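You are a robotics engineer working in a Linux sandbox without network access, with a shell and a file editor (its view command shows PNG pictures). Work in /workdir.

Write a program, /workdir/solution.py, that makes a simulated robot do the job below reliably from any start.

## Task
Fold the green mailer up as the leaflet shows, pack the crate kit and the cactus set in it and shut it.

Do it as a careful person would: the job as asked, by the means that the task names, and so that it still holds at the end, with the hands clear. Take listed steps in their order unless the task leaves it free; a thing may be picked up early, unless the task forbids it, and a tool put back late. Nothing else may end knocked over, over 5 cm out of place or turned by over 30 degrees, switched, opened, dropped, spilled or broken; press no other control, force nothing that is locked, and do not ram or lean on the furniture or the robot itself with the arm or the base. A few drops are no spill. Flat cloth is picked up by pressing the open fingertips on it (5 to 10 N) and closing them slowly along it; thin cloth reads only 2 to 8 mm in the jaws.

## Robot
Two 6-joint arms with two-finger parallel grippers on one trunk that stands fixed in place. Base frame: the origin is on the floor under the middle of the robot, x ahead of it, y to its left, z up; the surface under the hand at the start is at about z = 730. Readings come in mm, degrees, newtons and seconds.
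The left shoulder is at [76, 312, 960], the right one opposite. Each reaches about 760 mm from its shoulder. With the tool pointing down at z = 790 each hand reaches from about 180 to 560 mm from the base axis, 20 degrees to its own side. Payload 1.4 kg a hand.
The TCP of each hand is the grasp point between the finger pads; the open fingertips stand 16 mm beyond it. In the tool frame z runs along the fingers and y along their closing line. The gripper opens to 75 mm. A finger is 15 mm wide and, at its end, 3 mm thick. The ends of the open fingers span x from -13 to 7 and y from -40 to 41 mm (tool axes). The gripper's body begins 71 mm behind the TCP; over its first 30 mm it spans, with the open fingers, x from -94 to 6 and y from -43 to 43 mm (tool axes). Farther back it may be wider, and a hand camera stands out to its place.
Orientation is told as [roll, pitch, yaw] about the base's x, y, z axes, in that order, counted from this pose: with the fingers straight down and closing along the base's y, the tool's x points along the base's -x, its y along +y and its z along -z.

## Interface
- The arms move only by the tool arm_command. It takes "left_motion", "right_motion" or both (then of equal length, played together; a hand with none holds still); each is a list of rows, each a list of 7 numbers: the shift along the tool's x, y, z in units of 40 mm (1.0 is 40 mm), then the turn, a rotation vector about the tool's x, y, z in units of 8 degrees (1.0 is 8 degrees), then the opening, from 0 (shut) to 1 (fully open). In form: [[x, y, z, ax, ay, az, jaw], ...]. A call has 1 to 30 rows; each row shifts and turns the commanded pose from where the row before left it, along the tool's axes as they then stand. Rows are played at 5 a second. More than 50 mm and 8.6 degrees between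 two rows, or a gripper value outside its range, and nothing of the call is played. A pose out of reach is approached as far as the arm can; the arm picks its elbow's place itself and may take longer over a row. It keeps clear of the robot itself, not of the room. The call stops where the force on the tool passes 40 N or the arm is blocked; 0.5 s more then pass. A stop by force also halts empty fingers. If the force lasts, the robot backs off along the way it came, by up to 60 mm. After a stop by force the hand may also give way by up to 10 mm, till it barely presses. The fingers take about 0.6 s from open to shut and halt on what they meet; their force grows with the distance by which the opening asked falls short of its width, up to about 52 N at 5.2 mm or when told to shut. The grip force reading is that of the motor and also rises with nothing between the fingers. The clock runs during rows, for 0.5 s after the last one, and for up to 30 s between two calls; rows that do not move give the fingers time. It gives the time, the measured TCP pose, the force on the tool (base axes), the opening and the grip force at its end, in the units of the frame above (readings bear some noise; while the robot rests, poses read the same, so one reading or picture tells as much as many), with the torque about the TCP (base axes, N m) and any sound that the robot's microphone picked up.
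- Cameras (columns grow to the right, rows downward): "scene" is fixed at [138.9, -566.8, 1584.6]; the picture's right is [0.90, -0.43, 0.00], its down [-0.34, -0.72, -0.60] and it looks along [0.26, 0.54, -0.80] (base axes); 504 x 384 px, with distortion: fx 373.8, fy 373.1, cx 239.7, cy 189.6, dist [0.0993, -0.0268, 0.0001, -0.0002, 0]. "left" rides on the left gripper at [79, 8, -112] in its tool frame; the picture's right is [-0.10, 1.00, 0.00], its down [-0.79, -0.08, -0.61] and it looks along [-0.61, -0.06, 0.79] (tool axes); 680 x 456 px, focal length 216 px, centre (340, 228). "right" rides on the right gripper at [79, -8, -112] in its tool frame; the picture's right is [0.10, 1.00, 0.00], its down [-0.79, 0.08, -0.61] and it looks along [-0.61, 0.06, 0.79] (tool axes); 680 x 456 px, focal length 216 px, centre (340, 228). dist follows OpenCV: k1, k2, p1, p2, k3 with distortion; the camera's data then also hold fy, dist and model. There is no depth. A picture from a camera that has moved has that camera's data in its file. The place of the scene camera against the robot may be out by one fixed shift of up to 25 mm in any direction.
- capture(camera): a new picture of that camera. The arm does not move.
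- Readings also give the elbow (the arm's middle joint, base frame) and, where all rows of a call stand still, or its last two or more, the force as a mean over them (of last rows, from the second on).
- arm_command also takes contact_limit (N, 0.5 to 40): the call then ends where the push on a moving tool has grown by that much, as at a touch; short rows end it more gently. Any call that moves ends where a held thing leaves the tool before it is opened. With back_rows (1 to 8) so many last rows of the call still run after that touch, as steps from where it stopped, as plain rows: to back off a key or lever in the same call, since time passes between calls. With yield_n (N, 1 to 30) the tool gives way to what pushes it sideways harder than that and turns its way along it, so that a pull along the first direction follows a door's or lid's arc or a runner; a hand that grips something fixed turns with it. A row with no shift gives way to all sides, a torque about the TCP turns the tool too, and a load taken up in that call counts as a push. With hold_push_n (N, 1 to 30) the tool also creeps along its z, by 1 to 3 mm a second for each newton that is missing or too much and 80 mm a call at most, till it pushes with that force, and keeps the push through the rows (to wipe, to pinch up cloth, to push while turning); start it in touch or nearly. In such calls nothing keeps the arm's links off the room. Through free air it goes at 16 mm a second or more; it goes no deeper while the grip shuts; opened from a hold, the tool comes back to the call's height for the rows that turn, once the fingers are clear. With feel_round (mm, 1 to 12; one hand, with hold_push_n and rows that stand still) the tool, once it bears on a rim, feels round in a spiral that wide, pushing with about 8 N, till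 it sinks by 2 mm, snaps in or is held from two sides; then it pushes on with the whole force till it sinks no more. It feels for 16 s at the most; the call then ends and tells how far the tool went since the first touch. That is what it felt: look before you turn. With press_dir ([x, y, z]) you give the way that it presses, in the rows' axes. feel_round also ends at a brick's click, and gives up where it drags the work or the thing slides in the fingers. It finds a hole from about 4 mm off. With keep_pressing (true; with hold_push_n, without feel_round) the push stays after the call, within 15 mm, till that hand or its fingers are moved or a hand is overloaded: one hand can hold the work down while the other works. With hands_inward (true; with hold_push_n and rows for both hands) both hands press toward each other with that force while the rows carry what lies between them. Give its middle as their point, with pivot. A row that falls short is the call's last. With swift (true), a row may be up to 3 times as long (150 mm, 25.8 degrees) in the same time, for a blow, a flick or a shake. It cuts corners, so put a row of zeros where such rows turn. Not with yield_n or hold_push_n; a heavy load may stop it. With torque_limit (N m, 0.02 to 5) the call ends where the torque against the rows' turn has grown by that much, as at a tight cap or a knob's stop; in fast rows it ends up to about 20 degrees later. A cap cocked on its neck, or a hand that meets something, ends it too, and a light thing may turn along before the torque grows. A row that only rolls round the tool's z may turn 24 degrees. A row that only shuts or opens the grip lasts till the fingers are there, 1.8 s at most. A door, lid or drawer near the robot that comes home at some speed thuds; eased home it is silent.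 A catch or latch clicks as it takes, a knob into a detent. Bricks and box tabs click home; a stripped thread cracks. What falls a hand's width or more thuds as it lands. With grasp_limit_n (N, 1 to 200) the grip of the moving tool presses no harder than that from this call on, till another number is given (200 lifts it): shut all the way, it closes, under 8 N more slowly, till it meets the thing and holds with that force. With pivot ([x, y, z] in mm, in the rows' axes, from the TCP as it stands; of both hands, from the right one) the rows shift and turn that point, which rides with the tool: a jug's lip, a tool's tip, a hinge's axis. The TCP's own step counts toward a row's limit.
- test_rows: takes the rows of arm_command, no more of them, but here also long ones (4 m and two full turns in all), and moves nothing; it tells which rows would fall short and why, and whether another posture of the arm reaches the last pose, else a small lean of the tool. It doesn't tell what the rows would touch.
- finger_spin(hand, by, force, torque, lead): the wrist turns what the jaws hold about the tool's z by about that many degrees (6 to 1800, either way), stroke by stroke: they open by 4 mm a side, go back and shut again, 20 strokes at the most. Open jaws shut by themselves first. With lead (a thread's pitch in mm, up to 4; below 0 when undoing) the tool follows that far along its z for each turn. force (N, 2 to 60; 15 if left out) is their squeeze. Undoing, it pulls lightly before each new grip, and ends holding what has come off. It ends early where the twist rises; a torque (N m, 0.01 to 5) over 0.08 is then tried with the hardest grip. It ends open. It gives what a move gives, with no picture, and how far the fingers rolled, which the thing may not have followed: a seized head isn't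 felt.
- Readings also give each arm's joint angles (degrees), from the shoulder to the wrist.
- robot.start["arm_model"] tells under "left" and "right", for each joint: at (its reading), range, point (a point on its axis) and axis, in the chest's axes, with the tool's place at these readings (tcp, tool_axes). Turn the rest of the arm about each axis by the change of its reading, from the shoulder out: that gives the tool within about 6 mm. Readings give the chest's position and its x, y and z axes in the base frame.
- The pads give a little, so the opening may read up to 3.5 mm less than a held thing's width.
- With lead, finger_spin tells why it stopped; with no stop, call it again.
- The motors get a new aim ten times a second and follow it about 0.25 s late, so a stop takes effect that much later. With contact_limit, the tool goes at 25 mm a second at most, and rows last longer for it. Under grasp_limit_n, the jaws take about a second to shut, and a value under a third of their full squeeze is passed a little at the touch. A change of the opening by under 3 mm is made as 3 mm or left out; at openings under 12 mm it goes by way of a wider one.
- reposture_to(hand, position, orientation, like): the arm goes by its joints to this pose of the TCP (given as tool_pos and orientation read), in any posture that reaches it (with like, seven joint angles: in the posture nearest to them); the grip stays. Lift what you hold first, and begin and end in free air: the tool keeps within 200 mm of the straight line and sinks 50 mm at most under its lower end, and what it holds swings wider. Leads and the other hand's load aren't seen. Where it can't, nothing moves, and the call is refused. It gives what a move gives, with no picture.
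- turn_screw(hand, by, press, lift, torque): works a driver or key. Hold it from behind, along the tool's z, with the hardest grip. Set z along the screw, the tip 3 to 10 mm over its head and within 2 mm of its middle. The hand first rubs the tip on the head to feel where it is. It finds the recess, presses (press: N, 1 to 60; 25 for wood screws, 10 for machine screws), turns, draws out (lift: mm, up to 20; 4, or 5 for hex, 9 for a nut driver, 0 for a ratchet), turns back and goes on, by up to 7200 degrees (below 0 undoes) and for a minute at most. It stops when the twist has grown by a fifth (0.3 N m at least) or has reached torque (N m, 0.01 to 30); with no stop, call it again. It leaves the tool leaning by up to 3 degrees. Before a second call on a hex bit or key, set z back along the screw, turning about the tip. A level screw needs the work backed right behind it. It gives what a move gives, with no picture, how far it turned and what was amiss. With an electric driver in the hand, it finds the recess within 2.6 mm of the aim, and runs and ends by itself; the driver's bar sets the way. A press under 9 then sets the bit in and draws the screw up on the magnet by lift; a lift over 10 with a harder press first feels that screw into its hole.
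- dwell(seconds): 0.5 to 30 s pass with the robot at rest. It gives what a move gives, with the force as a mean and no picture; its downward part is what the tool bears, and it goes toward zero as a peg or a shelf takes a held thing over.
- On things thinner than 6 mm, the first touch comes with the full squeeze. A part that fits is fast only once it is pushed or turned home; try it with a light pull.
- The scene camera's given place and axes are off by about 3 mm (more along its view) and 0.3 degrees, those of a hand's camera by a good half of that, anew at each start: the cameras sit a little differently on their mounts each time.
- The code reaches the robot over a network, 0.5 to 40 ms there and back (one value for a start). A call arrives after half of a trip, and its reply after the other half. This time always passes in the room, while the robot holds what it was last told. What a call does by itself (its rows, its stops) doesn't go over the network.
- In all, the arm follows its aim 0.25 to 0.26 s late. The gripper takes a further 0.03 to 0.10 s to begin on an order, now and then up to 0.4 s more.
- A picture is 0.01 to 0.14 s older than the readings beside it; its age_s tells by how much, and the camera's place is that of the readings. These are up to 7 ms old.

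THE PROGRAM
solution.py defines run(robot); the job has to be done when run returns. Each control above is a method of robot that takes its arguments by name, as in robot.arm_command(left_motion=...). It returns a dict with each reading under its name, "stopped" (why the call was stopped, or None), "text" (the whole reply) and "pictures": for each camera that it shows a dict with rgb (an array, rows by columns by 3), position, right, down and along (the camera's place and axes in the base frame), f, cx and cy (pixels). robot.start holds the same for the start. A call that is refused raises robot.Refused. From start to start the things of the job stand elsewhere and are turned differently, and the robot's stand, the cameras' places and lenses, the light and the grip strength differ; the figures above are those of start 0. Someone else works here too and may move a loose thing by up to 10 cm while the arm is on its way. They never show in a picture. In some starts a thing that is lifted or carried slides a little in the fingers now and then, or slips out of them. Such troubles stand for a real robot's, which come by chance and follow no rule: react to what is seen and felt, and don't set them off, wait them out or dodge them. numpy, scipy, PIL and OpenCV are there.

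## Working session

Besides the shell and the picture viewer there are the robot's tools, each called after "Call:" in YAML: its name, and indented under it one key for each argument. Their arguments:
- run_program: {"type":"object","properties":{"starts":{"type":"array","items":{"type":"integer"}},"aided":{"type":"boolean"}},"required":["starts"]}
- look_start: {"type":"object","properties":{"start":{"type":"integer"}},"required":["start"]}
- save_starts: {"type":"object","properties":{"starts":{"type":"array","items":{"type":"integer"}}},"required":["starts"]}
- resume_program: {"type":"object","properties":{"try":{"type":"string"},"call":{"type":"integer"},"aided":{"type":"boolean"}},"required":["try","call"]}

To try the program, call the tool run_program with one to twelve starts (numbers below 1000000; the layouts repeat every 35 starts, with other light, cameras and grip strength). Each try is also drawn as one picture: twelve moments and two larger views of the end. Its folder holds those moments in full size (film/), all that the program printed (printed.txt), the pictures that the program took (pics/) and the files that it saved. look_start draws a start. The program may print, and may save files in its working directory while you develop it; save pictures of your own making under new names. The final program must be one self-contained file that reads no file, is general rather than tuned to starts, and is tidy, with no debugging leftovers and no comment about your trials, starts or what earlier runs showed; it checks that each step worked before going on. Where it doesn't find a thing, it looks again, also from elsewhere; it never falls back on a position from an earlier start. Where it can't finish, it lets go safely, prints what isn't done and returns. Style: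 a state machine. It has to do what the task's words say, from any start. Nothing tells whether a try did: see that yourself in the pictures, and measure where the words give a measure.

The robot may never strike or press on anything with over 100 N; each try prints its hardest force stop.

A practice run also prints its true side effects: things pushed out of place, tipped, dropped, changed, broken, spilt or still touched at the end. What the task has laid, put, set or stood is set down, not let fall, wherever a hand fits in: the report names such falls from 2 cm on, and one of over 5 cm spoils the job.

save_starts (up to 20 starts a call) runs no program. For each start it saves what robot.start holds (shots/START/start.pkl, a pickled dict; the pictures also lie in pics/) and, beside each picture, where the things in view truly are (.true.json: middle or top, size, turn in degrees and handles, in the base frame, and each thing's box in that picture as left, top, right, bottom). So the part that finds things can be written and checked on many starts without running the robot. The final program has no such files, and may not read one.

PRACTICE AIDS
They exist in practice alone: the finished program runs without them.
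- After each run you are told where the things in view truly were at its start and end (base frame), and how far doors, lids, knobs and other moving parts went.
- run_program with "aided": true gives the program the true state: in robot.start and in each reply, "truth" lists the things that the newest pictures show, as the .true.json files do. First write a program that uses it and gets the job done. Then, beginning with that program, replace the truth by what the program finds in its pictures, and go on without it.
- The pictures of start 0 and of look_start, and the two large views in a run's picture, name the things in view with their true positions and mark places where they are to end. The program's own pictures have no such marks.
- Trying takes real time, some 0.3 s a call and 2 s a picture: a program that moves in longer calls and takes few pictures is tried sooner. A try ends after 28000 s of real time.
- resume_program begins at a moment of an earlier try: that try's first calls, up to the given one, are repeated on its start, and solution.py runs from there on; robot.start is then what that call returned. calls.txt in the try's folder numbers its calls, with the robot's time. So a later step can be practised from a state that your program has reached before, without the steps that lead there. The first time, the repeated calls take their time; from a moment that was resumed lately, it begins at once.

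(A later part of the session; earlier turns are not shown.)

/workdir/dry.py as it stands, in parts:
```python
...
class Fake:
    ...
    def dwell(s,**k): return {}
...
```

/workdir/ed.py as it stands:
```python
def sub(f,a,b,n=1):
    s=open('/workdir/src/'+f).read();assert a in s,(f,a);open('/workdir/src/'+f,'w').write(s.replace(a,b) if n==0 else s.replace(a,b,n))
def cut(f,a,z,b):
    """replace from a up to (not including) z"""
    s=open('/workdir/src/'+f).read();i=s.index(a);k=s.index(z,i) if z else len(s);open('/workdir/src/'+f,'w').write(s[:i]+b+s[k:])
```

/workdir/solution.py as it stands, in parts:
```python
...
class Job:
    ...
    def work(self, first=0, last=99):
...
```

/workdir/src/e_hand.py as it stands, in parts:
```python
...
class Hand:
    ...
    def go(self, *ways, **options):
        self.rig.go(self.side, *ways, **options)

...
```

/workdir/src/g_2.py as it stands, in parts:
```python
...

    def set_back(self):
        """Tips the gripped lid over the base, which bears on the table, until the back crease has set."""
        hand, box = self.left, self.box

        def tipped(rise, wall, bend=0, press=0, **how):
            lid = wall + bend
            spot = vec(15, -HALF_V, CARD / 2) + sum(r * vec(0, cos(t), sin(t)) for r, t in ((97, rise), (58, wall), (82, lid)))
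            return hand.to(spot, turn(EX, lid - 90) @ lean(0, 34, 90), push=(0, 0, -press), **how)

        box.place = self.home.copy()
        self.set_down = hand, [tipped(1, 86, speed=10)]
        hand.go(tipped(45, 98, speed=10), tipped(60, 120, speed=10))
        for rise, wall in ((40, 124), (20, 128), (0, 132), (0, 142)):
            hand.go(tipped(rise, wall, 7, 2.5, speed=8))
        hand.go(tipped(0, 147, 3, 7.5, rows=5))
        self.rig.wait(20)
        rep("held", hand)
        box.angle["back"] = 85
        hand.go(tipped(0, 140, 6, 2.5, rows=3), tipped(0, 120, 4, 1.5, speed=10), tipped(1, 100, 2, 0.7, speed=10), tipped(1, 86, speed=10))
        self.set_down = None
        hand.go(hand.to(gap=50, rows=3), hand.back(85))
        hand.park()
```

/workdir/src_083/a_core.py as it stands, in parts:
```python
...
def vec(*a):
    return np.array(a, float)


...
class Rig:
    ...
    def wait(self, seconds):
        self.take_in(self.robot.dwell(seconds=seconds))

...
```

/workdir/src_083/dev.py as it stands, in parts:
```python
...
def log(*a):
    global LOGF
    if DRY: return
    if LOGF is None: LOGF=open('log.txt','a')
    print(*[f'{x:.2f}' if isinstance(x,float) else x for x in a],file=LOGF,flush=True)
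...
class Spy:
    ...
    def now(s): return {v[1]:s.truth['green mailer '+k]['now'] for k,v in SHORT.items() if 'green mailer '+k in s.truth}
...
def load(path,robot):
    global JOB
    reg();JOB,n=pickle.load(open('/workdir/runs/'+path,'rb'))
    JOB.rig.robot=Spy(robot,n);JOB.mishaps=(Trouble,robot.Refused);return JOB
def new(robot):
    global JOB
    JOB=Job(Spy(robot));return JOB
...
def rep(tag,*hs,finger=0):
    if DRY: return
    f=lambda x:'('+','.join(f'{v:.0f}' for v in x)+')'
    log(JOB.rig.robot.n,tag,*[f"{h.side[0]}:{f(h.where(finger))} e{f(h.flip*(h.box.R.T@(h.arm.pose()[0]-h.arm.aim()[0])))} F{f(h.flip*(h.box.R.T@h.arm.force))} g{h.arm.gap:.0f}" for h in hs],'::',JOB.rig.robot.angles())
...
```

```bash
cd /workdir && cat src/g_5.py; cat src/c_pack.py
```

```text
    def spot(self, pack, hand, centre, span, level=TABLE_Z):
        """Tells whether the hand's camera shows the pack near a place."""
        view = self.rig.look(hand.side)
        found = pack.find(view, centre, span, level)
        note("pack", pack.name[:4], np.round(pack.scores[:2], 2).tolist(), pack.place, self.rig.robot.truth.get(pack.name, {}).get("centre"), self.rig.robot.truth.get(pack.name, {}).get("yaw"), views=[view], job=None)
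        return found

    def seek(self, pack):
        """Searches the table from both sides for a pack; gives the hand on its side, or None."""
        for hand in self.pair(pack.side):
            s = hand.arm.sign
            for x, y, pitch, jaw, centre in SEARCHES:
                hand.go(*hand.rise(120), Way(vec(x, y * s, 900), from_rpy(0, pitch, 0), jaw=jaw, joints=True), free=True)
                if self.spot(pack, hand, vec(*centre) * (1, s), 240):
                    pack.side = "left" if pack.place[1] > self.box.place[1] else "right"
                    if pack.side != hand.side:
                        hand.park()
                    return self.pair(pack.side)[0]
            hand.park()
        return None

    @staticmethod
    def pack_grip(hand, yaw):
        """Tool axes that lean to the hand's own side and close across a pack turned by `yaw`."""
        return turn(EZ, yaw) @ (hand.flip[:, None] * lean(0, PACK_ROLL, 90) * vec(1, hand.flip[0], 1))

    def grip_for(self, pack, hand, chosen=None):
        """The tool axes with which the hand best takes the pack by two sides, or None; a grip once chosen is preferred."""
        def room(R):
            u, v, w = self.box.local(pack.at(z=7) + BODY @ R.T).T
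            from_walls = np.max([np.abs(u) - HALF_U, np.abs(v) - HALF_V, w - 60], 0)
            from_lid = np.maximum(np.abs(u) - WING_U - 50, np.abs(v - HALF_V) - 14)
            apart = np.minimum(from_walls, from_lid).min() if self.locked else 99
            reach = min(hand.arm.reach(pack.at(z=z), R) for z in (5, 90))
            same = chosen is not None and R[:, 0] @ chosen[:, 0] > 0.85
            return min(reach - 7, apart - 10) > -4 * same, same, min(apart, 25), reach

        for askew in ((0,), (-9, 9)):
            best = max((self.pack_grip(hand, pack.place[2] + yaw + off)
                        for yaw in range(0, 360, 180 if pack.half[0] > 30 else 90) for off in askew), key=room)
            if room(best)[0]:
                return best
        return None

    def pull_near(self, pack, hand):
        """Has a close look at a far pack and drags it nearer under the fingertips; tells whether it was there."""
        arm, expected, press = hand.arm, pack.at(z=TALL), 7.0
        eye = expected + 55 * unit((arm.points[0] - expected) * (1, 1, 0)) + 80 * EZ
        R = arm.reaching(eye, -10)
        if R is None:
            raise Trouble("the %s lies out of reach" % pack.name)
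        hand.go(*hand.rise(90), Way(eye, R, jaw=1, joints=True), free=True)
        if not self.spot(pack, hand, expected, 110):
            return False
        top = pack.at(z=TALL)
        if np.linalg.norm(top - expected) > 35:
            return True
        way = vec(495, arm.sign * np.clip(abs(top[1]), NEAREST_Y, 260), top[2]) - top
        # the fingertips slip on the pack, so they set out from beyond its middle
        spots = [top - beyond * unit(way) for beyond in (12, 4, -4)]
        first, R = next(((p, R) for p in spots for R in [arm.reaching(p, -10)] if R is not None), (None, None))
        if R is None:
            raise Trouble("the %s lies out of reach" % pack.name)
        first, way = first + heel(R) * EZ, way * min(1.1, 75 / np.linalg.norm(way))
        hand.go(Way(first + 20 * EZ, R, jaw=0.3, speed=15), free=True)
        self.rig.settle(hand.side, within=1.5)
        hand.go(Way(first, speed=6), Way(push=(0, 0, -press), rows=3))
        rep("on top", hand)
        on_top = arm.pose()[0][2] > first[2] - 11
        if on_top:
            hand.go(Way(first + way, push=(*(0.2 * press * unit(way)[:2]), -press), speed=8), Way(rows=2))
        rep("pulled", hand)
        here = np.r_[arm.pose()[0][:2], first[2]]
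        hand.go(Way(here, push=NO_PUSH, rows=3), Way(here + 70 * EZ, speed=15), free=True)
        pack.place[:2] += 0.87 * (here - first)[:2]
        return on_top

    def give_way(self, pack, hand):
        """Keeps the standing mailer so far to the side of a pack that the hand has room."""
        s = hand.arm.sign
        most = min(0.0, max(s * pack.place[1], NEAREST_Y) - ELBOW_ROOM)
        self.shift_to(self.home + EY * s * np.clip(s * self.box.place[1], NEAREST_Y - ELBOW_ROOM, most))

    def take(self, pack, hand):
        """Picks up a pack that has been seen on the table; gives the hand that holds it."""
        seen, R = True, None
        for _ in range(14):
            hand = hand if seen else self.seek(pack)
            if hand is None:
                raise Trouble("the %s is not in sight" % pack.name)
            if len(self.locked) == 2:
                self.give_way(pack, hand)
            R, expected = self.grip_for(pack, hand, R), pack.at()
            if R is None:
                seen = self.pull_near(pack, hand)
                continue
            hand.go(*hand.rise(90), Way(pack.at(z=90), R, jaw=1, joints=True), Way(pack.at(z=55), speed=15), free=True)
            seen = self.spot(pack, hand, expected, 75)
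            held = self.grip_for(pack, hand, R)
            if not seen or held is None or np.linalg.norm(pack.at() - expected) > 25 or held[:, 0] @ R[:, 0] < 0.85:
                continue
            width = 2 * pack.half[int(abs(held[:, 1] @ (pack.at(1) - pack.at())) < 0.7)]
            hand.go(Way(pack.at(z=28), held, speed=8), free=True)
            self.rig.settle(hand.side, within=1.5)
            hand.go(Way(pack.at(z=7), speed=6), Way(jaw=0, rows=7), grasp_limit_n=18)
            rep("gripped", hand)
            if abs(hand.arm.gap - width) < 5:
                self.set_down = hand, [Way(pack.at(z=45), held, joints=True), Way(pack.at(z=7), speed=8)]
                hand.go(Way(pack.at(z=45), speed=10), free=True, carrying=True)
                return hand
            hand.go(Way(jaw=1, rows=3), *hand.rise(90))
            seen = False
        raise Trouble("the %s cannot be picked up" % pack.name)

    def in_way(self, pack):
        return pack.place[0] < 500 and abs(pack.place[1]) < 290

    def set_aside(self, pack):
        """Finds a pack and, if it lies where the mailer is worked on, sets it farther back."""
        hand = self.seek(pack)
        if hand is None:
            raise Trouble("the %s is not in sight" % pack.name)
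        y = pack.place[1]
        others = [other.at() for other in self.packs if other is not pack and other.place is not None]
        spots = [vec(ahead, hand.arm.sign * aside, TABLE_Z) for ahead in (525, 545) for aside in np.linspace(max(abs(y) - 10, 175), 170, 4)]
        spots = [p for p in spots if not self.box.covers(p, 58) and all(np.linalg.norm(p - other) > 110 for other in others)]
        if self.in_way(pack) and spots:
            hand = self.take(pack, hand)
            hand.go(Way(spots[0] + 45 * EZ, self.pack_grip(hand, 30 * hand.arm.sign - 90), speed=15), free=True, carrying=True)
            self.rig.settle(hand.side, within=1.5)
            hand.go(Way(spots[0] + 6 * EZ, speed=6), Way(rows=2), Way(jaw=1, rows=4), Way(spots[0] + 70 * EZ, speed=12))
            self.set_down, pack.place[:2] = None, spots[0][:2]
        hand.park()

    def clear_way(self):
        for pack in self.packs:
            self.set_aside(pack)

    def keep_clear(self):
        """Sets aside a pack that the last pictures show to have come in the way."""
        for pack, view in [(pack, view) for pack in self.packs for view in self.views if view.arm]:
            if pack.find(view, (400, 200 * view.arm.sign), 110) and self.in_way(pack) and pack.place[0] < 485:
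                note("in the way", pack.name, pack.place)
                pack.side = view.arm.side
                self.set_aside(pack)

    def put_in(self, pack, hand, level):
        """Sets the pack that the hand holds down in the middle of the box."""
        R, width, aside = lean(11, PACK_ROLL, 90), hand.arm.gap, np.clip(hand.where()[0], 215, 250)
        hand.go(hand.to(vec(aside, -15, 55), R, joints=True), free=True, carrying=True)
        self.set_down = hand, [hand.to(vec(aside, -15, 85), speed=15), hand.to(vec(aside, -15, 12), speed=8)]
        hand.go(hand.to(vec(170, -25, 90), speed=20), free=True, carrying=True)
        if self.observe([*HANDS, "scene"], {"lid": (-15, 25)}) < LIKELY:
            raise Trouble("the mailer is not in sight")
        if abs(hand.arm.gap - width) > 5:
            raise Trouble("the %s slipped from the fingers" % pack.name)
        hand.go(hand.to(vec(0, -5, 85), speed=15), free=True, carrying=True)
        self.set_down = None
        self.rig.settle(hand.side, within=1.5)
        rep("over", hand)
        hand.go(hand.to(vec(0, 0, level + 30), speed=8), hand.to(vec(0, 1, level + 15), speed=5), hand.to(rows=2))
        rep("down", hand)
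        hand.go(hand.to(gap=width + 6, rows=4), hand.to(vec(12, -2, 70), speed=10))

    def stow(self, pack):
        """Puts a pack in the box, if it lies on the table, and makes sure that it is in there."""
        hand, level = self.seek(pack), CARD + TALL * len(self.packed)
        if hand:
            hand = self.take(pack, hand)
            self.put_in(pack, hand, level)
        viewer, R = hand or self.pair(pack.side)[0], lean(11, PACK_ROLL, 90)
        viewer.go(*viewer.travel(vec(30, -12, 100), R, OPEN, 70 if hand else 120), free=True)
        found = self.spot(pack, viewer, self.box.at(0, 0, 0), 45, TABLE_Z + level)
        viewer.park()
        if not found and (not hand or self.seek(pack)):
            raise Trouble("the %s is not in the mailer" % pack.name)
        self.packed.append(pack)


# ---------------------------------------------------------------- the two things to pack
TALL = 17.0
WHITE, WOOD, TAN, GREY = (205, 200, 190), (100, 72, 52), (175, 150, 95), (150, 145, 138)
ORANGE, PINK = (160, 78, 34), (170, 52, 105)


def tones(rgb):
    """Lightness and two colour balances, which shade and exposure only shift."""
    r, g, b = np.moveaxis(np.log(np.asarray(rgb, np.float32) + 12), -1, 0)
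    return np.stack([g, 1.5 * (r - g), 2.0 * (b - g)], -1)


class Pack:
    """A flat carton, known by its label: patches (half width, from, to, colour) on white."""

    def __init__(self, name, side, length, width, patches):
        self.name, self.side, self.half, self.patches = name, side, vec(length, width) / 2, patches
        self.place, self.level = None, TABLE_Z

    def at(self, x=0.0, y=0.0, z=0.0):
        return vec(*self.place[:2], self.level + z) + turn(EZ, self.place[2]) @ vec(x, y, 0)

    def label(self, xy, slant, level):
        """The tones seen at points of the top's plane along rays of this slant, and which points count."""
        top, *sides = ((np.abs(xy + k * TALL * slant) < self.half).all(-1) for k in (0, 0.3, 0.6, 0.95))
        side = np.any(sides, axis=0)
        rgb = np.where(top[..., None], WHITE, np.where(side[..., None], 0.6 * vec(*self.patches[0][3]), WOOD))
        for half, low, high, colour in self.patches:
            rgb[(np.abs(xy[..., 0]) < half) & (xy[..., 1] > low) & (xy[..., 1] < high)] = colour
        near = (np.abs(xy) < self.half + 7).all(-1)
        return tones(rgb), near if level == TABLE_Z else near & (top | side)

    def likeness(self, view, image, place, level):
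        """How well the label, laid at this place, agrees with a picture's tones."""
        xy = np.mgrid[-49:49.1:1.5, -33:33.1:1.5].reshape(2, -1).T
        middle, R = vec(*place[:2], level + TALL), turn(EZ, place[2])
        ray = (middle - view.p) @ R
        drawn, near = self.label(xy, ray[:2] / -ray[2], level)
        uv = view.project(middle + np.pad(xy[near], ((0, 0), (0, 1))) @ R.T)
        weight = sample(view.free, uv)[:, None] + 1e-6
        a, b = (x - (x * weight).sum(0) / weight.sum() for x in (drawn[near], np.stack([sample(c, uv) for c in image], -1)))
        return (a * b * weight).sum() / np.sqrt((a * a * weight).sum() * (b * b * weight).sum() + 1e-9) * min(1.0, weight.mean() / 0.6)

    def pallor(self, view, lightness, place):
        """The share of the label's surroundings that is as light as the label; on the table there is none."""
        xy = np.mgrid[-70:70.1:3, -54:54.1:3].reshape(2, -1).T
        beyond = (np.abs(xy) - self.half).max(1)
        seen = sample(lightness, view.project(vec(*place[:2], TABLE_Z + TALL) + np.pad(xy, ((0, 0), (0, 1))) @ turn(EZ, place[2]).T))
        return (seen[(beyond > 6) & (beyond < 22)] > np.percentile(seen[beyond < -2], 85) - 0.3).mean()

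    def candidates(self, view, image, centre, span, level):
        """The places within `span` of the centre that look most like the label."""
        ks = np.arange(-span - 57, span + 58, 3.0)
        grid = np.stack(np.meshgrid(centre[0] + ks, centre[1] + ks, [level + TALL], indexing="ij"), -1)[:, :, 0]
        uv = view.project(grid)
        flat = np.stack([cv2.GaussianBlur(sample(c, uv), (0, 0), 0.7) for c in image], -1)
        best, yaws = np.zeros(flat.shape[:2]), np.zeros(flat.shape[:2])
        for yaw in range(0, 360, 10):
            drawn, near = self.label(np.moveaxis(np.mgrid[-57:58:3, -57:58:3], 0, -1) @ turn(EZ, yaw)[:2, :2], np.zeros(2), level)
            near = near.astype(np.float32)
            drawn = (drawn - drawn[near > 0].mean(0)) * near[..., None]
            spread = cv2.filter2D((flat ** 2).sum(-1), -1, near) - (cv2.filter2D(flat, -1, near) ** 2).sum(-1) / near.sum()
            score = sum(cv2.filter2D(flat[..., c], -1, drawn[..., c]) for c in range(3))
            score /= np.sqrt((drawn ** 2).sum() * (np.maximum(spread, 0) + 0.03 * near.sum()))
            yaws[score > best] = yaw
            best = np.maximum(best, score)
        best *= (sample(view.free, uv) > 0.5) * np.pad(np.ones((len(ks) - 38,) * 2), 19)
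        peaks = np.argwhere((best == cv2.dilate(best, np.ones((11, 11)))) & (best > 0.3))
        return [vec(*grid[i, j, :2], yaws[i, j]) for i, j in sorted(peaks, key=lambda p: -best[tuple(p)])[:4]]

    def find(self, view, centre, span, level=TABLE_Z):
        """Looks for the label near a place; keeps and tells whether it is found."""
        image = [cv2.GaussianBlur(np.ascontiguousarray(c), (0, 0), 0.6) for c in np.moveaxis(tones(view.rgb), -1, 0)]

        def refine(first):
            return minimize(lambda place: -self.likeness(view, image, place, level), first, method="Nelder-Mead",
                            options={"initial_simplex": first + 4 * np.eye(4, 3, -1), "xatol": 0.2, "fatol": 0.002})

        fits = [refine(first) for first in self.candidates(view, image, centre, span, level)]
        # a coloured side face can pass for the label's strip, so each fit is also tried half a turn round
        fits += [refine(fit.x + turn(EZ, fit.x[2]) @ vec(0, -9, 180)) for fit in fits if -fit.fun > 0.5]
        scores = [-fit.fun - 0.5 * (level == TABLE_Z and self.pallor(view, image[0], fit.x)) for fit in fits]
        self.scores = sorted(scores)[::-1]
        if not fits or max(scores) < (0.7 if level == TABLE_Z else 0.62):
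            return False
        self.place, self.level = fits[np.argmax(scores)].x, level
        return True


PACK_ROLL = 20.0  # the hand's lean as it holds a pack
NEAREST_Y, ELBOW_ROOM = 160.0, 230.0  # a pack is picked up at least so far to the side of the robot, and of the mailer


def packs():
    return (Pack("crate kit", "left", 84, 52, [(42, 15.6, 26, ORANGE), (17, -4, 14, TAN), (20, -15, -7, (180, 135, 105)), (20, -23, -17, GREY)]),
            Pack("cactus set", "right", 56, 46, [(28, 13.8, 23, PINK), (18, -5, 9, (165, 160, 130)), (20, -14, -6, (185, 125, 145)),
                                        (19, -20, -15, GREY)]))
```

```bash
cd /workdir && cat src/g_7.py; sed -n 70,129p src/g_1.py; cat src/g_3.py
```

```text
    def shift_to(self, goal):
        """Slides the mailer to a place, unless it stands there: by its front wall or, once the tuck hangs over that, by a side."""
        def room(hand):
            hands = [Hand(self.rig, hand.side, Mailer(place)) for place in (self.box.place, goal)]
            if by_side:
                return min(self.side_grip(there)[2] for there in hands)
            return min(hand.arm.reach(way.tip, way.R) for way in (self.wall_grip(there, 15) for there in hands))

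        off, by_side = self.box.place - goal, self.box.angle["tuck"] > 30
        if abs(off[0] - 2) < 17 and abs(off[1]) < 18 and abs(wrap(off[2])) < 7:
            return
        self.left.park()
        self.right.park()
        hand = max((self.left, self.right), key=room)
        if by_side:
            spot = self.hold_side(hand, 0)
        else:
            self.take_wall(hand, 15)
        self.box.place = goal.copy()
        hand.go(hand.to(spot + EZ, speed=8) if by_side else self.wall_grip(hand, 15, 0, EZ, speed=8), free=True)
        self.rig.settle(hand.side, within=1.5)
        (self.leave_side if by_side else self.let_go)(hand)
        self.survey({})

    def survey(self, ranges):
        """With the hands away: finds the mailer and the creases named in `ranges`, from elsewhere if need be."""
        if self.observe(["left", "right", "scene"], ranges) < LIKELY:
            self.look_around()
            if self.observe(["left", "right", "scene"], ranges) < LIKELY:
                raise Trouble("the mailer is not in sight")

    def stand_clear(self):
        """Sets down and lets go of whatever is held, and takes both hands away, the one that holds the mailer last."""
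        def attempt(hand, move):
            try:
                move()
            except self.mishaps:
                self.rig.halt(hand.side)

        for side in HANDS:
            self.rig.halt(side)
        (carrier, ways), self.set_down = self.set_down or (None, ()), None
        if carrier and carrier.arm.gap > 0.8:
            attempt(carrier, lambda: carrier.go(*ways))
        for hand in sorted((self.left, self.right), key=lambda hand: hand is self.holder):
            if not hand.parked():
                attempt(hand, lambda: hand.go(Way(jaw=min(1.0, (hand.arm.gap + 32) / OPEN), rows=5)))
                for _ in range(3):
                    attempt(hand, lambda: hand.go(hand.back(28)))
                attempt(hand, lambda: hand.go(*hand.rise(130)))
                attempt(hand, lambda: hand.park(0))

    def states(self):
        def folded(name, least):
            return lambda: self.box.angle[name] > least

        walls, lid = {"back": (60, 95), "front": (60, 92)}, {"lid": (-15, 25)}
        states = [State("find the blank", self.find), State("clear the way", self.clear_way),
                  State("slide the blank into place", lambda: self.bring(self.flat_place), {}),
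                  State("fold the front wall", self.fold_front, {"front": (0, 105)}, folded("front", 72), 7),
                  State("fold the back wall", self.fold_back, {"back": (-5, 105), "front": (50, 95), "lid": (-10, 30)}, folded("back", 70))]
        for side, end in (("right", "back"), ("left", "back"), ("left", "front"), ("right", "front")):
            name = "%s %s ear" % (side, end)
            states.append(State("fold the " + name, partial(self.fold_ear, side, end), {**walls, name: (-70, 115)}, folded(name, 76)))
        for side in ("right", "left"):
            outer = {side + " outer": (0, 95), **walls}
            states.append(State("raise the %s side" % side, partial(self.raise_side, side), outer, folded(side + " outer", 22)))
            states.append(State("roll the %s side" % side, partial(self.roll_side, side),
                                outer, lambda side=side: side in self.locked))
        for pack in self.packs:
            states.append(State("pack the " + pack.name, partial(self.stow, pack), {}, lambda pack=pack: pack in self.packed, 5, False))
        states.append(State("fold the tuck", self.fold_tuck, {"tuck": (-15, 90), **lid}, folded("tuck", 40)))
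        for side in ("right", "left"):
            name = side + " wing"
            states.append(State("fold the " + name, partial(self.fold_wing, side), {name: (-15, 120), **lid}, folded(name, 84)))
        return states + [State("shut the lid", self.shut_lid, {"lid": (0, 94), "tuck": (20, 98)}, folded("lid", 82))]

    def pass_through(self, state):
        """Acts, looks, and acts again until the state's work is seen to be done; gives what went wrong, or None."""
        trouble, lost = None, False
        for attempt in range(state.tries):
            try:
                if lost:
                    self.survey(state.ranges)
                    if state.worked and state.worked():
                        return None
                if state.at_home and self.box.angle["back"] > 70 and self.box.angle["lid"] < 18:
                    self.shift_to(self.home)
                if state.ranges is not None and len(self.locked) < 2:
                    self.keep_clear()
                state.action()
                if state.worked is None:
                    return None
                self.survey({k: span for k, span in state.ranges.items() if k.split()[0] not in self.locked or "wing" in k})
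                if state.worked():
                    return None
                trouble, lost = "the card does not stay folded", False
            except self.mishaps as mishap:
                trouble, lost = str(mishap), state.ranges is not None
                mishap_note(mishap)
                self.stand_clear()
            save("r%d" % self.rig.robot.n, self, "RETRY " + trouble)
        return trouble

    def work(self, first=0, last=99):
        states = self.states()
        for number, state in list(enumerate(states))[first:last]:
            save("s%d" % number, self, state.name)
            trouble = self.pass_through(state)
            if trouble:
                print("Not done: %s (%s)." % ("; ".join(s.name for s in states[number:]), trouble))
                log("GAVE UP")
                return
        save("end", self, "END")
        print("The mailer is packed and shut.")
                self.overlook(hand)
                doubts[number] += 8 * (abs(wrap(goal[2] - spin - self.box.place[2])) < 0.3 * min(abs(spin), 24))
            else:
                return
        raise Trouble("the blank does not slide into place")

    def fold_front(self):
        if self.box.angle["front"] < 20:
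            self.bring(self.flat_place, 2 if self.box.place[0] > 345 else 1)
        if self.box.angle["front"] < 11:
            self.peel_front()
        self.flip_front()

    def peel_front(self):
        actor, R = self.right, lean(0, 25, 90)
        self.left.park()
        actor.go(*actor.travel(vec(60, -80, 50), R, OPEN, 60), free=True)
        self.observe(["right"])
        ahead = np.interp(self.box.place[0], (335, 368), (6, 2))  # keeps the arm's aim off the robot's stand
        actor.peel((58, -HALF_V), (0, -1), FRONT_V - HALF_V, R, 48, 23, ahead)
        self.box.angle["front"] = 14
        self.observe(["right"], {"front": (0, 40)})
        if self.box.angle["front"] < 9:
            raise Trouble("the front wall does not lift")

    def flip_front(self):
        actor, holder, box = self.right, self.left, self.box
        R = lean(8, 28, 90)
        holder.press(60, 24, lean(3), OPEN, 24, 75)

        def contact(angle):
            out, over = vec(0, -cos(angle), sin(angle)), vec(0, sin(angle), cos(angle))
            hinge = vec(60, -HALF_V, CARD / 2)
            if angle < 80:
                spot = hinge + 57.5 * out - 15 * EZ + vec(0, 2, 0)
                spot[2] = max(spot[2], heel(R) + 0.5)
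            else:
                spot = hinge + 43 * out - 1.5 * over - EZ * heel(R) * cos(angle)
            return spot, 3.6 * over - out * np.interp(angle, (30, 60), (5, 0))

        first = box.angle["front"]
        spot, push = contact(first)
        actor.go(*actor.travel(spot + vec(0, -7, 0), R, OPEN, 45 + 0.5 * first, -1), actor.to(spot, finger=-1, speed=4),
                 actor.to(push=vec(0, 5, 0), finger=-1, rows=2))
        rep("at edge", actor, holder, finger=-1)
        angles = [t for t in (25, 35, 45, 55, 65, 80, 95, 110, 125, 136, 146) if t > first]
        actor.go(*[actor.to(spot, R, push=push, finger=-1, speed=8) for spot, push in map(contact, angles)])
        aim = angles[-1]
        for _ in range(5):  # as far as the ears let it go without bending back
            _, v, w = actor.where(-1)
            aim += np.clip(2 * (138.5 - np.degrees(np.arctan2(w - CARD / 2, -v - HALF_V))), -4, min(8, 166 - aim))
            actor.go(actor.to(contact(aim)[0], finger=-1, rows=3))
        note("aim", aim)
        self.rig.wait(13)
        rep("held", actor, holder, finger=-1)
        box.angle["front"] = 85
        actor.go(*[actor.to(contact(t)[0], push=NO_PUSH, finger=-1, speed=12) for t in (140, 120, 100, 80)],
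                 actor.to(vec(60, -75, 60), finger=-1))
        holder.park()
        actor.park()

    def let_go(self, hand):
        hand.go(hand.to(push=NO_PUSH, rows=2), hand.to(gap=44, rows=3), hand.back(55))
        self.box.angle["front"] = min(self.box.angle["front"], 89.5 if self.locked else 80)
        hand.park(100)

    def lid_grip(self, hand, wall, lift=0.0, tip=0.0, **how):
        """A waypoint for fingers on both faces of the standing lid, with the back wall at this angle."""
        spot = hand.on("lid", 25, LID_V + 84, -CARD / 2, {"back": wall})[0]
        return hand.to(spot + lift * EZ, turn(EX, wall + tip + self.box.angle["lid"] - 90) @ lean(0, 42, 90), **how)

    def hold_lid(self, hand, wall=86):
        """Takes the standing lid from above and stands the back wall nearly upright on the table."""
        R = turn(EX, 6) @ lean(0, 42, 90)
        spot = hand.on("lid", 25, LID_V + 84, -CARD / 2)[0] + 8 * EY
        hand.go(*hand.travel(spot - 85 * R[:, 2], R, OPEN, 200), hand.to(spot, speed=15), free=True)
        hand.go(self.lid_grip(hand, wall, speed=8), hand.to(gap=0, rows=6), hand.to(push=(0, 0, -4), rows=3), grasp_limit_n=200)
        self.holder, self.box.angle["back"] = hand, wall
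        rep("lid", hand)
        self.check_grip(hand, "lid")

    def leave_lid(self, hand):
        R = turn(EX, 6) @ lean(0, 42, 90)
        hand.go(hand.to(push=NO_PUSH, rows=2), hand.to(gap=OPEN, rows=3), hand.to(hand.where() - 85 * R[:, 2] + 8 * EY, R, speed=15))
        hand.park()

    def fold_ear(self, side, end):
        actor, holder = self.pair(side)
        name = "%s %s ear" % (side, end)
        if end == "back":
            self.hold_lid(holder)
        else:
            self.hold_wall(holder, 38)
        self.hover(actor, {"back": (65, 95)})
        self.push_ear(actor, name)
        actor.park()
        (self.leave_lid if end == "back" else self.let_go)(holder)

    def push_ear(self, hand, name):
        """Pushes an ear round its crease with the shut fingers, and holds it until the crease has set."""
        back = "back" in name
        top = 157 if back else 144

        def contact(angle, load=0.0, shift=(0, 0, 0), **how):
            spot, inward = hand.on(name, EAR_U + 34, 60 if back else -67, 5, {name: angle})
            R = turn(EZ, np.interp(angle, (0, 90, 150), (10, -25, -46))) @ lean(0, 52) if back else lean(0, 44, 90)
            spot[2] = 16 if back else 19
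            return hand.to(spot + shift, R, 0, load * inward, **how)

        first = self.box.angle[name] - 25
        away = vec(55, 5, 30) if back else vec(20, -5, 55)
        hand.go(*hand.rise(70), contact(first, shift=away, speed=20), contact(first, speed=12))
        for t in (*np.arange(first + 35, top - 10, 25), top):
            if hand.follow([contact(t, 1.5, speed=8)], 6, 2) > 12:
                break
        else:
            self.rig.wait(12)
        rep("%.0f" % t, hand)
        self.box.angle[name] = 0.6 * t
        hand.ease()
        hand.go(*[contact(a, speed=10) for a in np.linspace(t - 25, min(t - 30, 70), 3)],
                contact(min(t - 30, 70), shift=(40, 0, 35), speed=15))
```

```bash
cd /workdir && cat > tmp/e1.py <<'EOF'
from ed import *
sub('g_2.py','def set_back(self):','def set_back(self, X=432, W=147, BEND=7, PRESS=4):')
sub('g_2.py','''        box.place = self.home.copy()
        self.set_down = hand, [tipped(1, 86, speed=10)]
''','''        box.place = vec(X, 0, -90)
        self.set_down = hand, [tipped(1, 86, speed=10)]
''')
sub('g_2.py','''        hand.go(tipped(0, 147, 3, 7.5, rows=5))
        self.rig.wait(20)
        rep("held", hand)
        box.angle["back"] = 85
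        hand.go(tipped(0, 140, 6, 2.5, rows=3), tipped(0, 120, 4, 1.5, speed=10), tipped(1, 100, 2, 0.7, speed=10), tipped(1, 86, speed=10))
''','''        rep("first", hand)
        hand.go(tipped(0, W, BEND, PRESS, rows=5))
        rep("deep", hand)
        self.rig.wait(20)
        rep("held", hand)
        self.rig.wait(20)
        rep("held", hand)
        box.angle["back"] = 85
        hand.go(tipped(0, 140, 6, 2.5, rows=3), tipped(0, 120, 4, 1.5, speed=10), tipped(1, 100, 2, 0.7, speed=10))
        box.place = self.home.copy()
        hand.go(tipped(1, 86, speed=6))
''')
EOF
python3 tmp/e1.py 2>&1 || PYTHONPATH=. python3 tmp/e1.py
cat > src/x4.py <<'EOF'
@guard
def run(robot):
    j=new(robot);n=int(os.getcwd().split('start')[-1].split('/')[0]);v=VAR[n]
    log('VAR',v);real=j.set_back;j.set_back=lambda:real(*v)
    j.work(0,5)
    robot.dwell(seconds=1);j.rig.robot.last={}
    log('END',{k:round(x,1) for k,x in j.rig.robot.now().items() if abs(x)>1})
VAR={212:(405,144,7,2.5),242:(432,147,3,7.5),232:(432,147,7,4),229:(432,151,7,4),247:(432,148,4,5.5),277:(420,147,7,3.5)}
EOF
cat src/dev.py | head -64; python3 tmp/feas.py "[(405,0)]"
```

```text
# ======================= dev helpers
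import pickle, time, os, json
np.set_printoptions(precision=1,suppress=True,linewidth=200)
LOGF=None;DRY=False;JOB=None
def log(*a):
    global LOGF
    if DRY: return
    if LOGF is None: LOGF=open('log.txt','a')
    print(*[f'{x:.2f}' if isinstance(x,float) else x for x in a],file=LOGF,flush=True)
SHORT={'front wall':('F','front'),'back wall':('B','back'),'lid':('lid','lid'),'tuck flap':('tuck','tuck')}
for s_,c_ in(('left','L'),('right','R')):
    SHORT.update({s_+' '+a:(c_+b,s_+' '+c) for a,b,c in(('front ear','fe','front ear'),('back ear','be','back ear'),('outer wall','o','outer'),('wall top','t','top'),('inner wall','i','inner'),('lid wing','w','wing'))})
class Spy:
    def __init__(s,robot,n=0):
        s.robot=robot;s.n=n;s.start=robot.start;s.Refused=robot.Refused;s.truth={};s.told={};s.last='';s.fresh={};s.t=0;s.take(robot.start)
    def take(s,r):
        s.t=r.get('t',s.t)
        if r.get('truth'):
            s.fresh={t['name']:t for t in r['truth']};s.truth.update(s.fresh)
    def __getattr__(s,k):
        f=getattr(s.robot,k)
        def g(**kw):
            old=s.fresh;r=f(**kw);s.n+=1;s.take(r)
            if k=='capture' and s.last=='capture': s.fresh={**old,**s.fresh}
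            s.last=k
            if k=='arm_command':
                ex=[l[:150] for l in r['text'].split('\n') if not l.startswith(('left_','right_','chest','t:')) and 'joints allow' not in l and 'stops so far' not in l]
                if ex: log('   #',s.n,ex)
            return r
        return g
    def now(s): return {v[1]:s.truth['green mailer '+k]['now'] for k,v in SHORT.items() if 'green mailer '+k in s.truth}
    def angles(s):
        o=' '.join(f"{v[0]}={s.fresh['green mailer '+k]['now']:.0f}" for k,v in SHORT.items() if 'green mailer '+k in s.fresh and abs(s.fresh['green mailer '+k]['now']-s.told.get(k,0))>1.5)
        s.told.update({k:s.fresh['green mailer '+k]['now'] for k,v in SHORT.items() if v[0]+'=' in o})
        m=s.fresh.get('green mailer')
        return o+(f" |{m['centre'][0]:.0f},{m['centre'][1]:.0f},{m['yaw']:.0f}"+(f" tilt {m['tilt']}" if m['tilt'] else '') if m else '')
def reg():
    import sys,types
    m=types.ModuleType('sol');m.__dict__.update(globals());sys.modules['sol']=m
    for v in list(globals().values()):
        if isinstance(v,type) and v.__module__==__name__: v.__module__='sol'
def save(name,job,tag=''):
    if DRY: return
    reg();r=job.rig.robot;job.rig.robot=None;m=job.mishaps;job.mishaps=None;v=job.views;job.views=[]
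    pickle.dump((job,r.n),open(f'ck_{name}.pkl','wb'));job.rig.robot=r;job.mishaps=m;job.views=v
    if r.t>1650: raise SystemError('too long')
    log('CK',name,tag,'call',r.n,'t',int(r.t),time.strftime('%H:%M'),'cpu',int(time.process_time()))
def load(path,robot):
    global JOB
    reg();JOB,n=pickle.load(open('/workdir/runs/'+path,'rb'))
    JOB.rig.robot=Spy(robot,n);JOB.mishaps=(Trouble,robot.Refused);return JOB
def new(robot):
    global JOB
    JOB=Job(Spy(robot));return JOB
def note(*a,views=None,job=None,quiet=False,ranges=()):
    if DRY: return
    spy=JOB.rig.robot;t=spy.now()
    if views:
        b=JOB.box;reg()
        pickle.dump(([{k:x for k,x in v.__dict__.items() if k not in('green','mix','arm','shade')} for v in views],b.place,b.angle,t),open(f'ob_{spy.n:03d}.pkl','wb'))
    if quiet: return
    if job:
(405, 0) 
```

```bash
cd /workdir && python3 - <<'EOF'
import pickle,cv2,numpy as np
o=[]
for n in (81,83):
    v=pickle.load(open(f'runs/084_start221/ob_{n:03d}.pkl','rb'))[0][0]
    o.append(v['rgb'])
cv2.imwrite('tmp/a.png',np.hstack(o)[...,::-1])
EOF
grep -h " pack " runs/08[234]_*/log.txt | awk '{gsub(/[\[\],]/," "); print $3, $4}' | sort | uniq -c | awk '{printf "%s:%s×%s ", $2,$3,$1}'
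```

```text
cact:0.08×1 cact:0.53×1 cact:0.57×1 cact:0.58×1 cact:0.59×3 cact:0.61×1 cact:0.62×1 cact:0.67×2 cact:0.68×1 cact:0.69×1 cact:0.7×1 cact:0.71×2 cact:0.72×3 cact:0.73×2 cact:0.74×3 cact:0.75×2 cact:0.76×2 cact:0.77×4 cact:0.78×10 cact:0.79×6 cact:0.8×9 cact:0.81×14 cact:0.82×15 cact:0.83×11 cact:0.84×15 cact:0.85×36 cact:0.86×8 cact:0.87×10 cact:0.88×9 crat:0.13×3 crat:0.14×13 crat:0.16×1 crat:0.17×1 crat:0.22×1 crat:0.25×2 crat:0.28×2 crat:0.29×2 crat:0.37×1 crat:0.44×2 crat:0.45×3 crat:0.46×1 crat:0.47×2 crat:0.48×3 crat:0.49×4 crat:0.5×2 crat:0.51×3 crat:0.53×6 crat:0.54×8 crat:0.55×3 crat:0.56×1 crat:0.57×1 crat:0.58×5 crat:0.59×7 crat:0.6×6 crat:0.61×2 crat:0.62×7 crat:0.63×4 crat:0.64×26 crat:0.65×10 crat:0.66×4 crat:0.67×26 crat:0.68×76 crat:0.69×1 crat:0.7×12 crat:0.71×17 crat:0.72×2 crat:0.73×2 crat:0.74×9 crat:0.75×23 crat:0.76×76 crat:0.77×31 crat:0.78×5 crat:0.79×8 crat:0.8×10 crat:0.81×9 crat:0.82×28 crat:0.83×33 crat:0.84×30 crat:0.85×21 crat:0.86×7 crat:0.87×3 pack:the×51 
```

View /workdir/tmp/a.png

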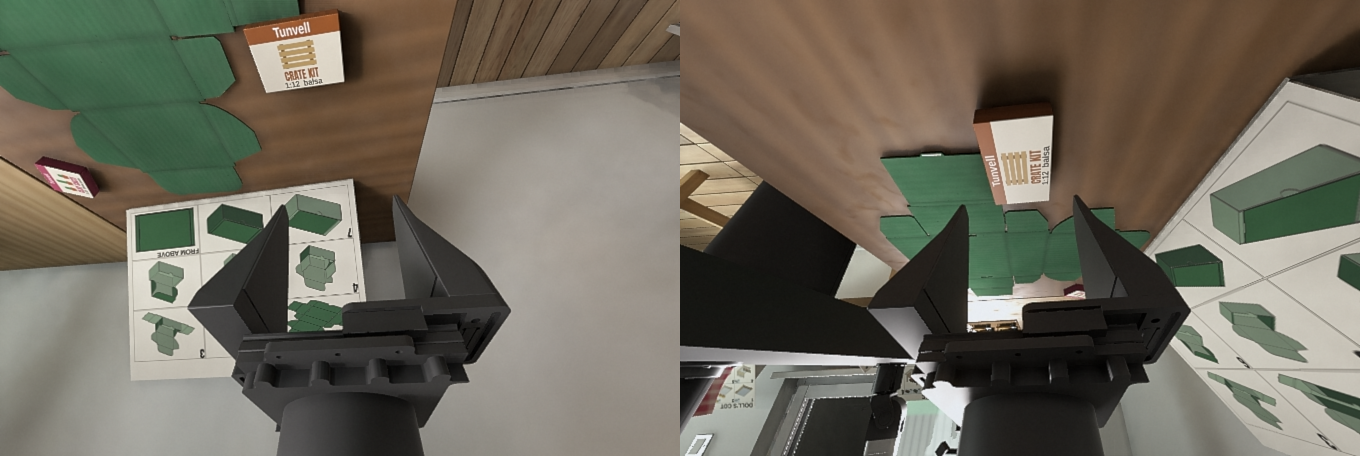

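```bash
cd /workdir && cat src/b_view.py; cat tmp/lib.py; for d in runs/08[234]_*; do c=$(grep -c " pack crat \[0\.[56]" $d/log.txt); [ $c -gt 0 ] && echo $d $c; done
```

```text
# ---------------------------------------------------------------- pictures
class View:
    """A picture with its camera; a hand's camera is placed by the arm's calibration."""

    def __init__(self, name, picture, arms, mend=None):
        self.name = name
        self.rgb = np.asarray(picture["rgb"])
        self.f = vec(picture["f"], picture.get("fy", picture["f"]))
        self.centre = vec(picture["cx"], picture["cy"])
        self.dist = np.asarray(picture.get("dist", np.zeros(5)), float)
        u, _, vt = np.linalg.svd(np.column_stack([picture[k] for k in ("right", "down", "along")]))
        self.R, self.p = u @ vt, np.array(picture["position"], float)
        self.arm = arm = arms.get(name)
        if arm is not None:
            tcp, tool = arm.read_pose
            self.mount = tool.T @ self.R, tool.T @ (self.p - tcp)
            self.q, self.way = arm.q.copy(), arm.way.copy()
            self.torque = arm.weight_torque(self.q)
            self.R, self.p = self.placed(arm.cal)
        elif mend is not None:
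            self.R, self.p = mend[0] @ self.R, self.p + mend[1]
        self.nudge = np.zeros(6)
        self.free = self.unhidden(arms)
        f = self.rgb.astype(np.float32)
        self.green = cv2.GaussianBlur((f[..., 1] - f[..., 0]) / (f.sum(-1) + 20), (0, 0), 0.7)
        self.mix = f[..., 1] - 0.85 * f[..., 0]
        self.shade = cv2.GaussianBlur(np.log(f.sum(-1) + 30), (0, 0), 0.7)

    def placed(self, cal):
        tcp, tool = self.arm.fk(self.q + self.arm.slack(self.q, self.way, cal, self.torque))
        return tool @ rotv(np.radians(cal[9:12])) @ self.mount[0], tcp + tool @ (self.mount[1] + cal[6:9])

    def mend(self, nudge):
        """Shifts (mm) and turns (degrees) the camera by `nudge` from where it was placed."""
        step, self.nudge = nudge - self.nudge, nudge
        self.R, self.p = rotv(np.radians(step[3:])) @ self.R, self.p + step[:3]

    def unhidden(self, arms):
        """1 where the robot itself does not hide the scene."""
        mask = np.ones(self.rgb.shape[:2], np.uint8)
        for arm in arms.values():
            for hull in arm.hulls(whole=arm is not self.arm):
                hull = hull[(hull - self.p) @ self.R[:, 2] > 8]
                if len(hull) > 2:
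                    uv = np.clip(self.project(hull), -3000, 3000).astype(np.int32)
                    cv2.fillConvexPoly(mask, cv2.convexHull(uv), 0)
        return cv2.erode(mask, np.ones((7, 7), np.uint8), borderValue=0).astype(np.float32)

    def project(self, points, R=None, p=None):
        c = (points - (self.p if p is None else p)) @ (self.R if R is None else R)
        xy = c[..., :2] / np.maximum(c[..., 2:], 1.0)
        if self.dist.any():
            r2 = np.minimum((xy * xy).sum(-1, keepdims=True), 2.0)
            xy = xy * (1 + self.dist[0] * r2 + self.dist[1] * r2 * r2)
        return xy * self.f + self.centre

    def rays(self, uv):
        seen = xy = (uv - self.centre) / self.f
        for _ in range(4 * self.dist.any()):
            r2 = np.minimum((xy * xy).sum(-1, keepdims=True), 2.0)
            xy = seen / (1 + self.dist[0] * r2 + self.dist[1] * r2 * r2)
        return np.concatenate([xy, np.ones_like(xy[..., :1])], -1) @ self.R.T

    def on_plane(self, uv, z):
        rays = self.rays(uv)
        return self.p + rays * ((z - self.p[2]) / np.minimum(rays[..., 2:], -1e-3))

    def edges(self, uv, normal, reach):
        """Pixels along each normal to where the green ends, and whether it does."""
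        s = np.arange(-reach - 3, reach + 3.01, 0.5)
        line = uv[:, None] + s[None, :, None] * normal[:, None]
        g = sample(self.green, line)
        before, after = g[:, :-12], np.minimum.reduce([g[:, k:len(s) - 12 + k] for k in (8, 10, 12)])
        valid = (before > GREEN) & (after < 0.45 * before) & (sample(self.free, line)[:, 6:-6] > 0.99)
        score = valid * (g[:, 4:-8] - g[:, 8:-4]) * (1 - 0.4 * np.abs(s[6:-6]) / reach)
        k, rows = score.argmax(1), np.arange(len(uv))[:, None]
        window = sample(self.mix, line)[rows, k[:, None] + np.arange(13)]
        window[:, 6:] = np.minimum.accumulate(window[:, 6:], axis=1)
        share = (window - window[:, -1:]) / np.maximum(window[:, :1] - window[:, -1:], 1e-3)
        return s[k] + 0.5 * (np.clip(share, 0, 1).sum(1) - 0.5), score.max(1) > 0.02

    def contrast(self, uv, normal):
        """From 0 to 1: how plainly card stands out against card at these pixels, by its shade or its cut edge."""
        line = uv[:, None] + np.arange(-3, 3.1)[None, :, None] * normal[:, None]
        shade, green = sample(self.shade, line), sample(self.green, line)
        step = np.abs(shade[:, 3:] - shade[:, :-3])[:, 1:-1].max(1)
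        dip = np.minimum(green[:, 0], green[:, -1]) - green[:, 2:-1].min(1)
        return np.clip(np.maximum(step / 0.08, dip / 0.025) - 0.3, 0, 1)


GREEN = 0.05  # the least green index of the card


def sample(image, uv):
    flat = np.clip(uv, -9, 9999).astype(np.float32).reshape(-1, 2)
    rows = np.pad(flat, ((0, -len(flat) % 1000 or 1000), (0, 0))).reshape(-1, 1000, 2)
    return cv2.remap(image, rows, None, cv2.INTER_LINEAR).ravel()[:len(flat)].reshape(uv.shape[:-1])
import sys,types,glob
exec(open('/workdir/solution.py').read().split('@guard')[0])
exec(open('/workdir/src/dry_dev.py').read())
class Fake:
    start={};Refused=Exception
def start(n):
    st=pickle.load(open(f'/workdir/shots/{n}/start.pkl','rb'));arms={s:Arm(st,s) for s in HANDS};tr={}
    for f in glob.glob(f'/workdir/shots/{n}/**/*.true.json',recursive=True):
        d=json.load(open(f));d=d['things'] if isinstance(d,dict) else d
        tr.update({t['name']:t for t in d})
    return st,arms,{k:View(k,p,arms) for k,p in st['pictures'].items()},tr
def ob(path):
    reg();vs,place,angle,t=pickle.load(open(glob.glob('/workdir/runs/'+path)[0],'rb'));out=[]
    for d in vs:
        v=View.__new__(View);v.nudge=np.zeros(6);v.__dict__.update(d);f=v.rgb.astype(np.float32)
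        v.green=cv2.GaussianBlur((f[...,1]-f[...,0])/(f.sum(-1)+20),(0,0),0.7);v.mix=f[...,1]-.85*f[...,0];v.shade=cv2.GaussianBlur(np.log(f.sum(-1)+30),(0,0),.7);out.append(v)
    return out,Mailer(place,angle),t
def draw(v,m=None,reach=3,sc=1):
    im=(255*(v.rgb[...,::-1]/255.)**.7).astype(np.uint8);im[v.free<.5,0]=160
    im=cv2.resize(im,None,fx=sc,fy=sc)
    if m is not None:
        o,P,off,n=m.matches(v,reach)
        for p,e in zip(v.project(P),off): cv2.circle(im,tuple(int(round(x)) for x in (p+.5)*sc-.5),1,(0,255,255) if abs(e)<1.5 else (0,0,255),-1)
    return im if v.name=='scene' else im[::-1,::-1].copy()
def mont(ims,c,name='a',size=None):
    h,w=size or ims[0].shape[:2];ims=[cv2.resize(i,(w,h),interpolation=cv2.INTER_AREA) for i in ims]
    while len(ims)%c: ims.append(ims[0]*0)
    cv2.imwrite(f'/workdir/tmp/{name}.png',np.vstack([np.hstack(ims[k:k+c]) for k in range(0,len(ims),c)]))

def job(n=0,place=(405,-10,-90)):
    f=Fake();f.start=start(n)[0];j=Job(f);j.box.place=vec(*place);return j
def rch(h,spot,R):
    w=h.to(vec(*spot),R);return round(h.arm.reach(w.tip,w.R))
runs/082_start150 8
runs/082_start153 31
runs/082_start167 6
runs/082_start171 11
runs/083_start189 12
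runs/083_start195 1
runs/083_start202 3
runs/084_start221 98
runs/084_start244 28
```

```bash
cd /workdir && awk '/CK s1 /,/CK s5/' runs/084_start244/log.txt | cut -c1-150 | awk 'NR<14 || !/ pack /' | head -50; grep -n " pack " runs/084_start244/log.txt | sed -n '10,60p' | cut -c1-100 | awk 'NR%5==0'
```

```text
CK s1 clear the way call 48 t 73 03:00 cpu 7
50 pack crat [0.74, 0.64] [433.  271.5 183.4] [451.0, 270.0, 738.0] -177.00
54 pack cact [0.84, 0.64] [ 560.  -125.7  256.5] [582.0, -120.0, 738.0] -104.00
CK s2 slide the blank into place call 56 t 87 03:00 cpu 8
58 stroke left 0 [ 0. -0.  0.] [359.3  79.7 733. ] [378.   -8.3 733. ] [375.7  -0.6 731. ]
61 moved 0.99 [372.  -15.3 -58.2]  ::  |387,-16,-58
65 stroke right 1 [  0. -10.   0.] [ 522.7 -135.5  731. ] [ 398.  -181.6  731. ] [ 400.9 -182.7  729.1]
68 moved 0.98 [327.1  -7.2 -82.9]  ::  |343,-7,-83
69 stroke right 1 [ 0. -0.  0.] [ 413.8 -179.4  730. ] [ 356.5 -183.4  730. ] [ 360.8 -184.1  728.3]
72 moved 1.00 [313.7  -1.1 -91.3]  ::  |329,-1,-91
73 stroke right 0 [ 0. 10.  0.] [309.5  -2.  734. ] [366.    0.7 734. ] [362.1  -3.7 730.2]
76 moved 0.98 [352.4   2.  -92.8]  ::  |368,1,-93
79 stroke left 0 [ 0. -0.  0.] [358.9   1.2 733. ] [372.8   2.3 733. ] [364.6   3.8 729.7]
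82 moved 0.96 [356.7   1.4 -92.8]  ::  |373,1,-93
CK s3 fold the front wall call 82 t 154 03:02 cpu 14
86 seen r 0.91 [357.    2.1 -92.9]  ::  |373,1,-93
92 pinch 12.3 r:(58,-48,2) e(0,-5,-2) F(2,-2,23) g66 ::  |371,1,-93
93 rolled r:(61,-43,-0) e(3,2,-12) F(1,0,20) g50 :: F=17 |374,1,-93
96 seen r 0.88 [357.4   2.4 -92.6] F~17 ::  |374,1,-93
98 at edge r:(62,-100,4) e(2,2,0) F(0,-6,4) g74 l:(25,22,-3) e(1,-3,-6) F(1,-1,23) g75 ::  |374,1,-93
104 aim 148.90
105 held r:(60,-16,30) e(0,-4,2) F(-0,-1,5) g74 l:(25,22,-2) e(0,-2,-6) F(-0,1,24) g75 :: F=139 Lfe=-9 Rfe=-9 |374,1,-92
113 seen lrs 0.77 [360.   -1.  -92.6] F~81 :: F=82 Lfe=-1 Rfe=-1 |374,1,-92
CK s4 fold the back wall call 113 t 225 03:04 cpu 16
116 took l:(25,-51,31) e(-1,3,2) F(0,0,1) g2 :: F=80 |379,1,-93
120 handed r:(66,164,60) e(4,9,1) F(-1,4,0) g3 l:(17,-64,31) e(-8,-1,4) F(2,-4,5) g2 :: F=78 Lo=3 Rw=12 |394,-6,-88 tilt 14
121 released r:(62,159,60) e(0,4,2) F(-1,1,-0) g2 l:(20,7,50) e(0,-1,-1) F(0,-1,1) g75 :: B=2 lid=5 Lt=3 Rw=5 |386,-5,-88 tilt 10
125 up r:(68,53,112) e(6,5,-5) F(3,5,0) g3 l:(17,-5,3) e(-3,-2,-3) F(-1,-4,19) g75 :: B=74 lid=14 Lo=1 Lt=1 Lw=-4 Rw=6 |380,-14,-87
129 lid l:(18,43,162) e(1,-1,-3) F(2,-2,0) g2 :: B=66 lid=8 Lw=-1 Rw=3 |375,-5,-90 tilt 13
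   # 138 ["left hand out of reach, approached as far as the arm can: row 3 (row 3: the arm would meet the robot's body; short by 3.0 mm and 1.0 degree
   # 141 ["left hand out of reach, approached as far as the arm can: row 2 (row 2: the arm would meet the robot's body; short by 23.0 mm and 4.0 degre
MISHAP a pose is out of reach ['fold_back', 'set_back']
CK r153 RETRY a pose is out of reach call 153 t 311 03:07 cpu 18
156 seen lrs 0.88 [403.5  -8.8 -87.1] F~75 B~79 lid~2 ::  |416,-6,-87
CK s5 fold the right back ear call 156 t 311 03:07 cpu 20
64:226 pack crat [0.64, 0.42] [434.3 271.2 183.4] [451.0, 270.0, 738.0] -177.00
69:236 pack crat [0.75, 0.64] [434.8 271.1 183.4] [451.0, 270.0, 738.0] -177.00
74:246 pack crat [0.64, 0.42] [433.7 271.6 183.4] [451.0, 270.0, 738.0] -177.00
79:256 pack crat [0.75, 0.64] [434.  271.4 183.4] [451.0, 270.0, 738.0] -177.00
93:304 pack crat [0.65, 0.41] [434.4 271.2 183.3] [451.0, 270.0, 738.0] -177.00
98:314 pack crat [0.75, 0.64] [433.9 271.2 183.3] [451.0, 270.0, 738.0] -177.00
103:324 pack crat [0.64, 0.42] [434.2 271.4 183.3] [451.0, 270.0, 738.0] -177.00
108:334 pack crat [0.75, 0.64] [434.4 271.1 183.2] [451.0, 270.0, 738.0] -177.00
113:344 pack crat [0.64, 0.42] [434.8 271.7 183.5] [451.0, 270.0, 738.0] -177.00
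```

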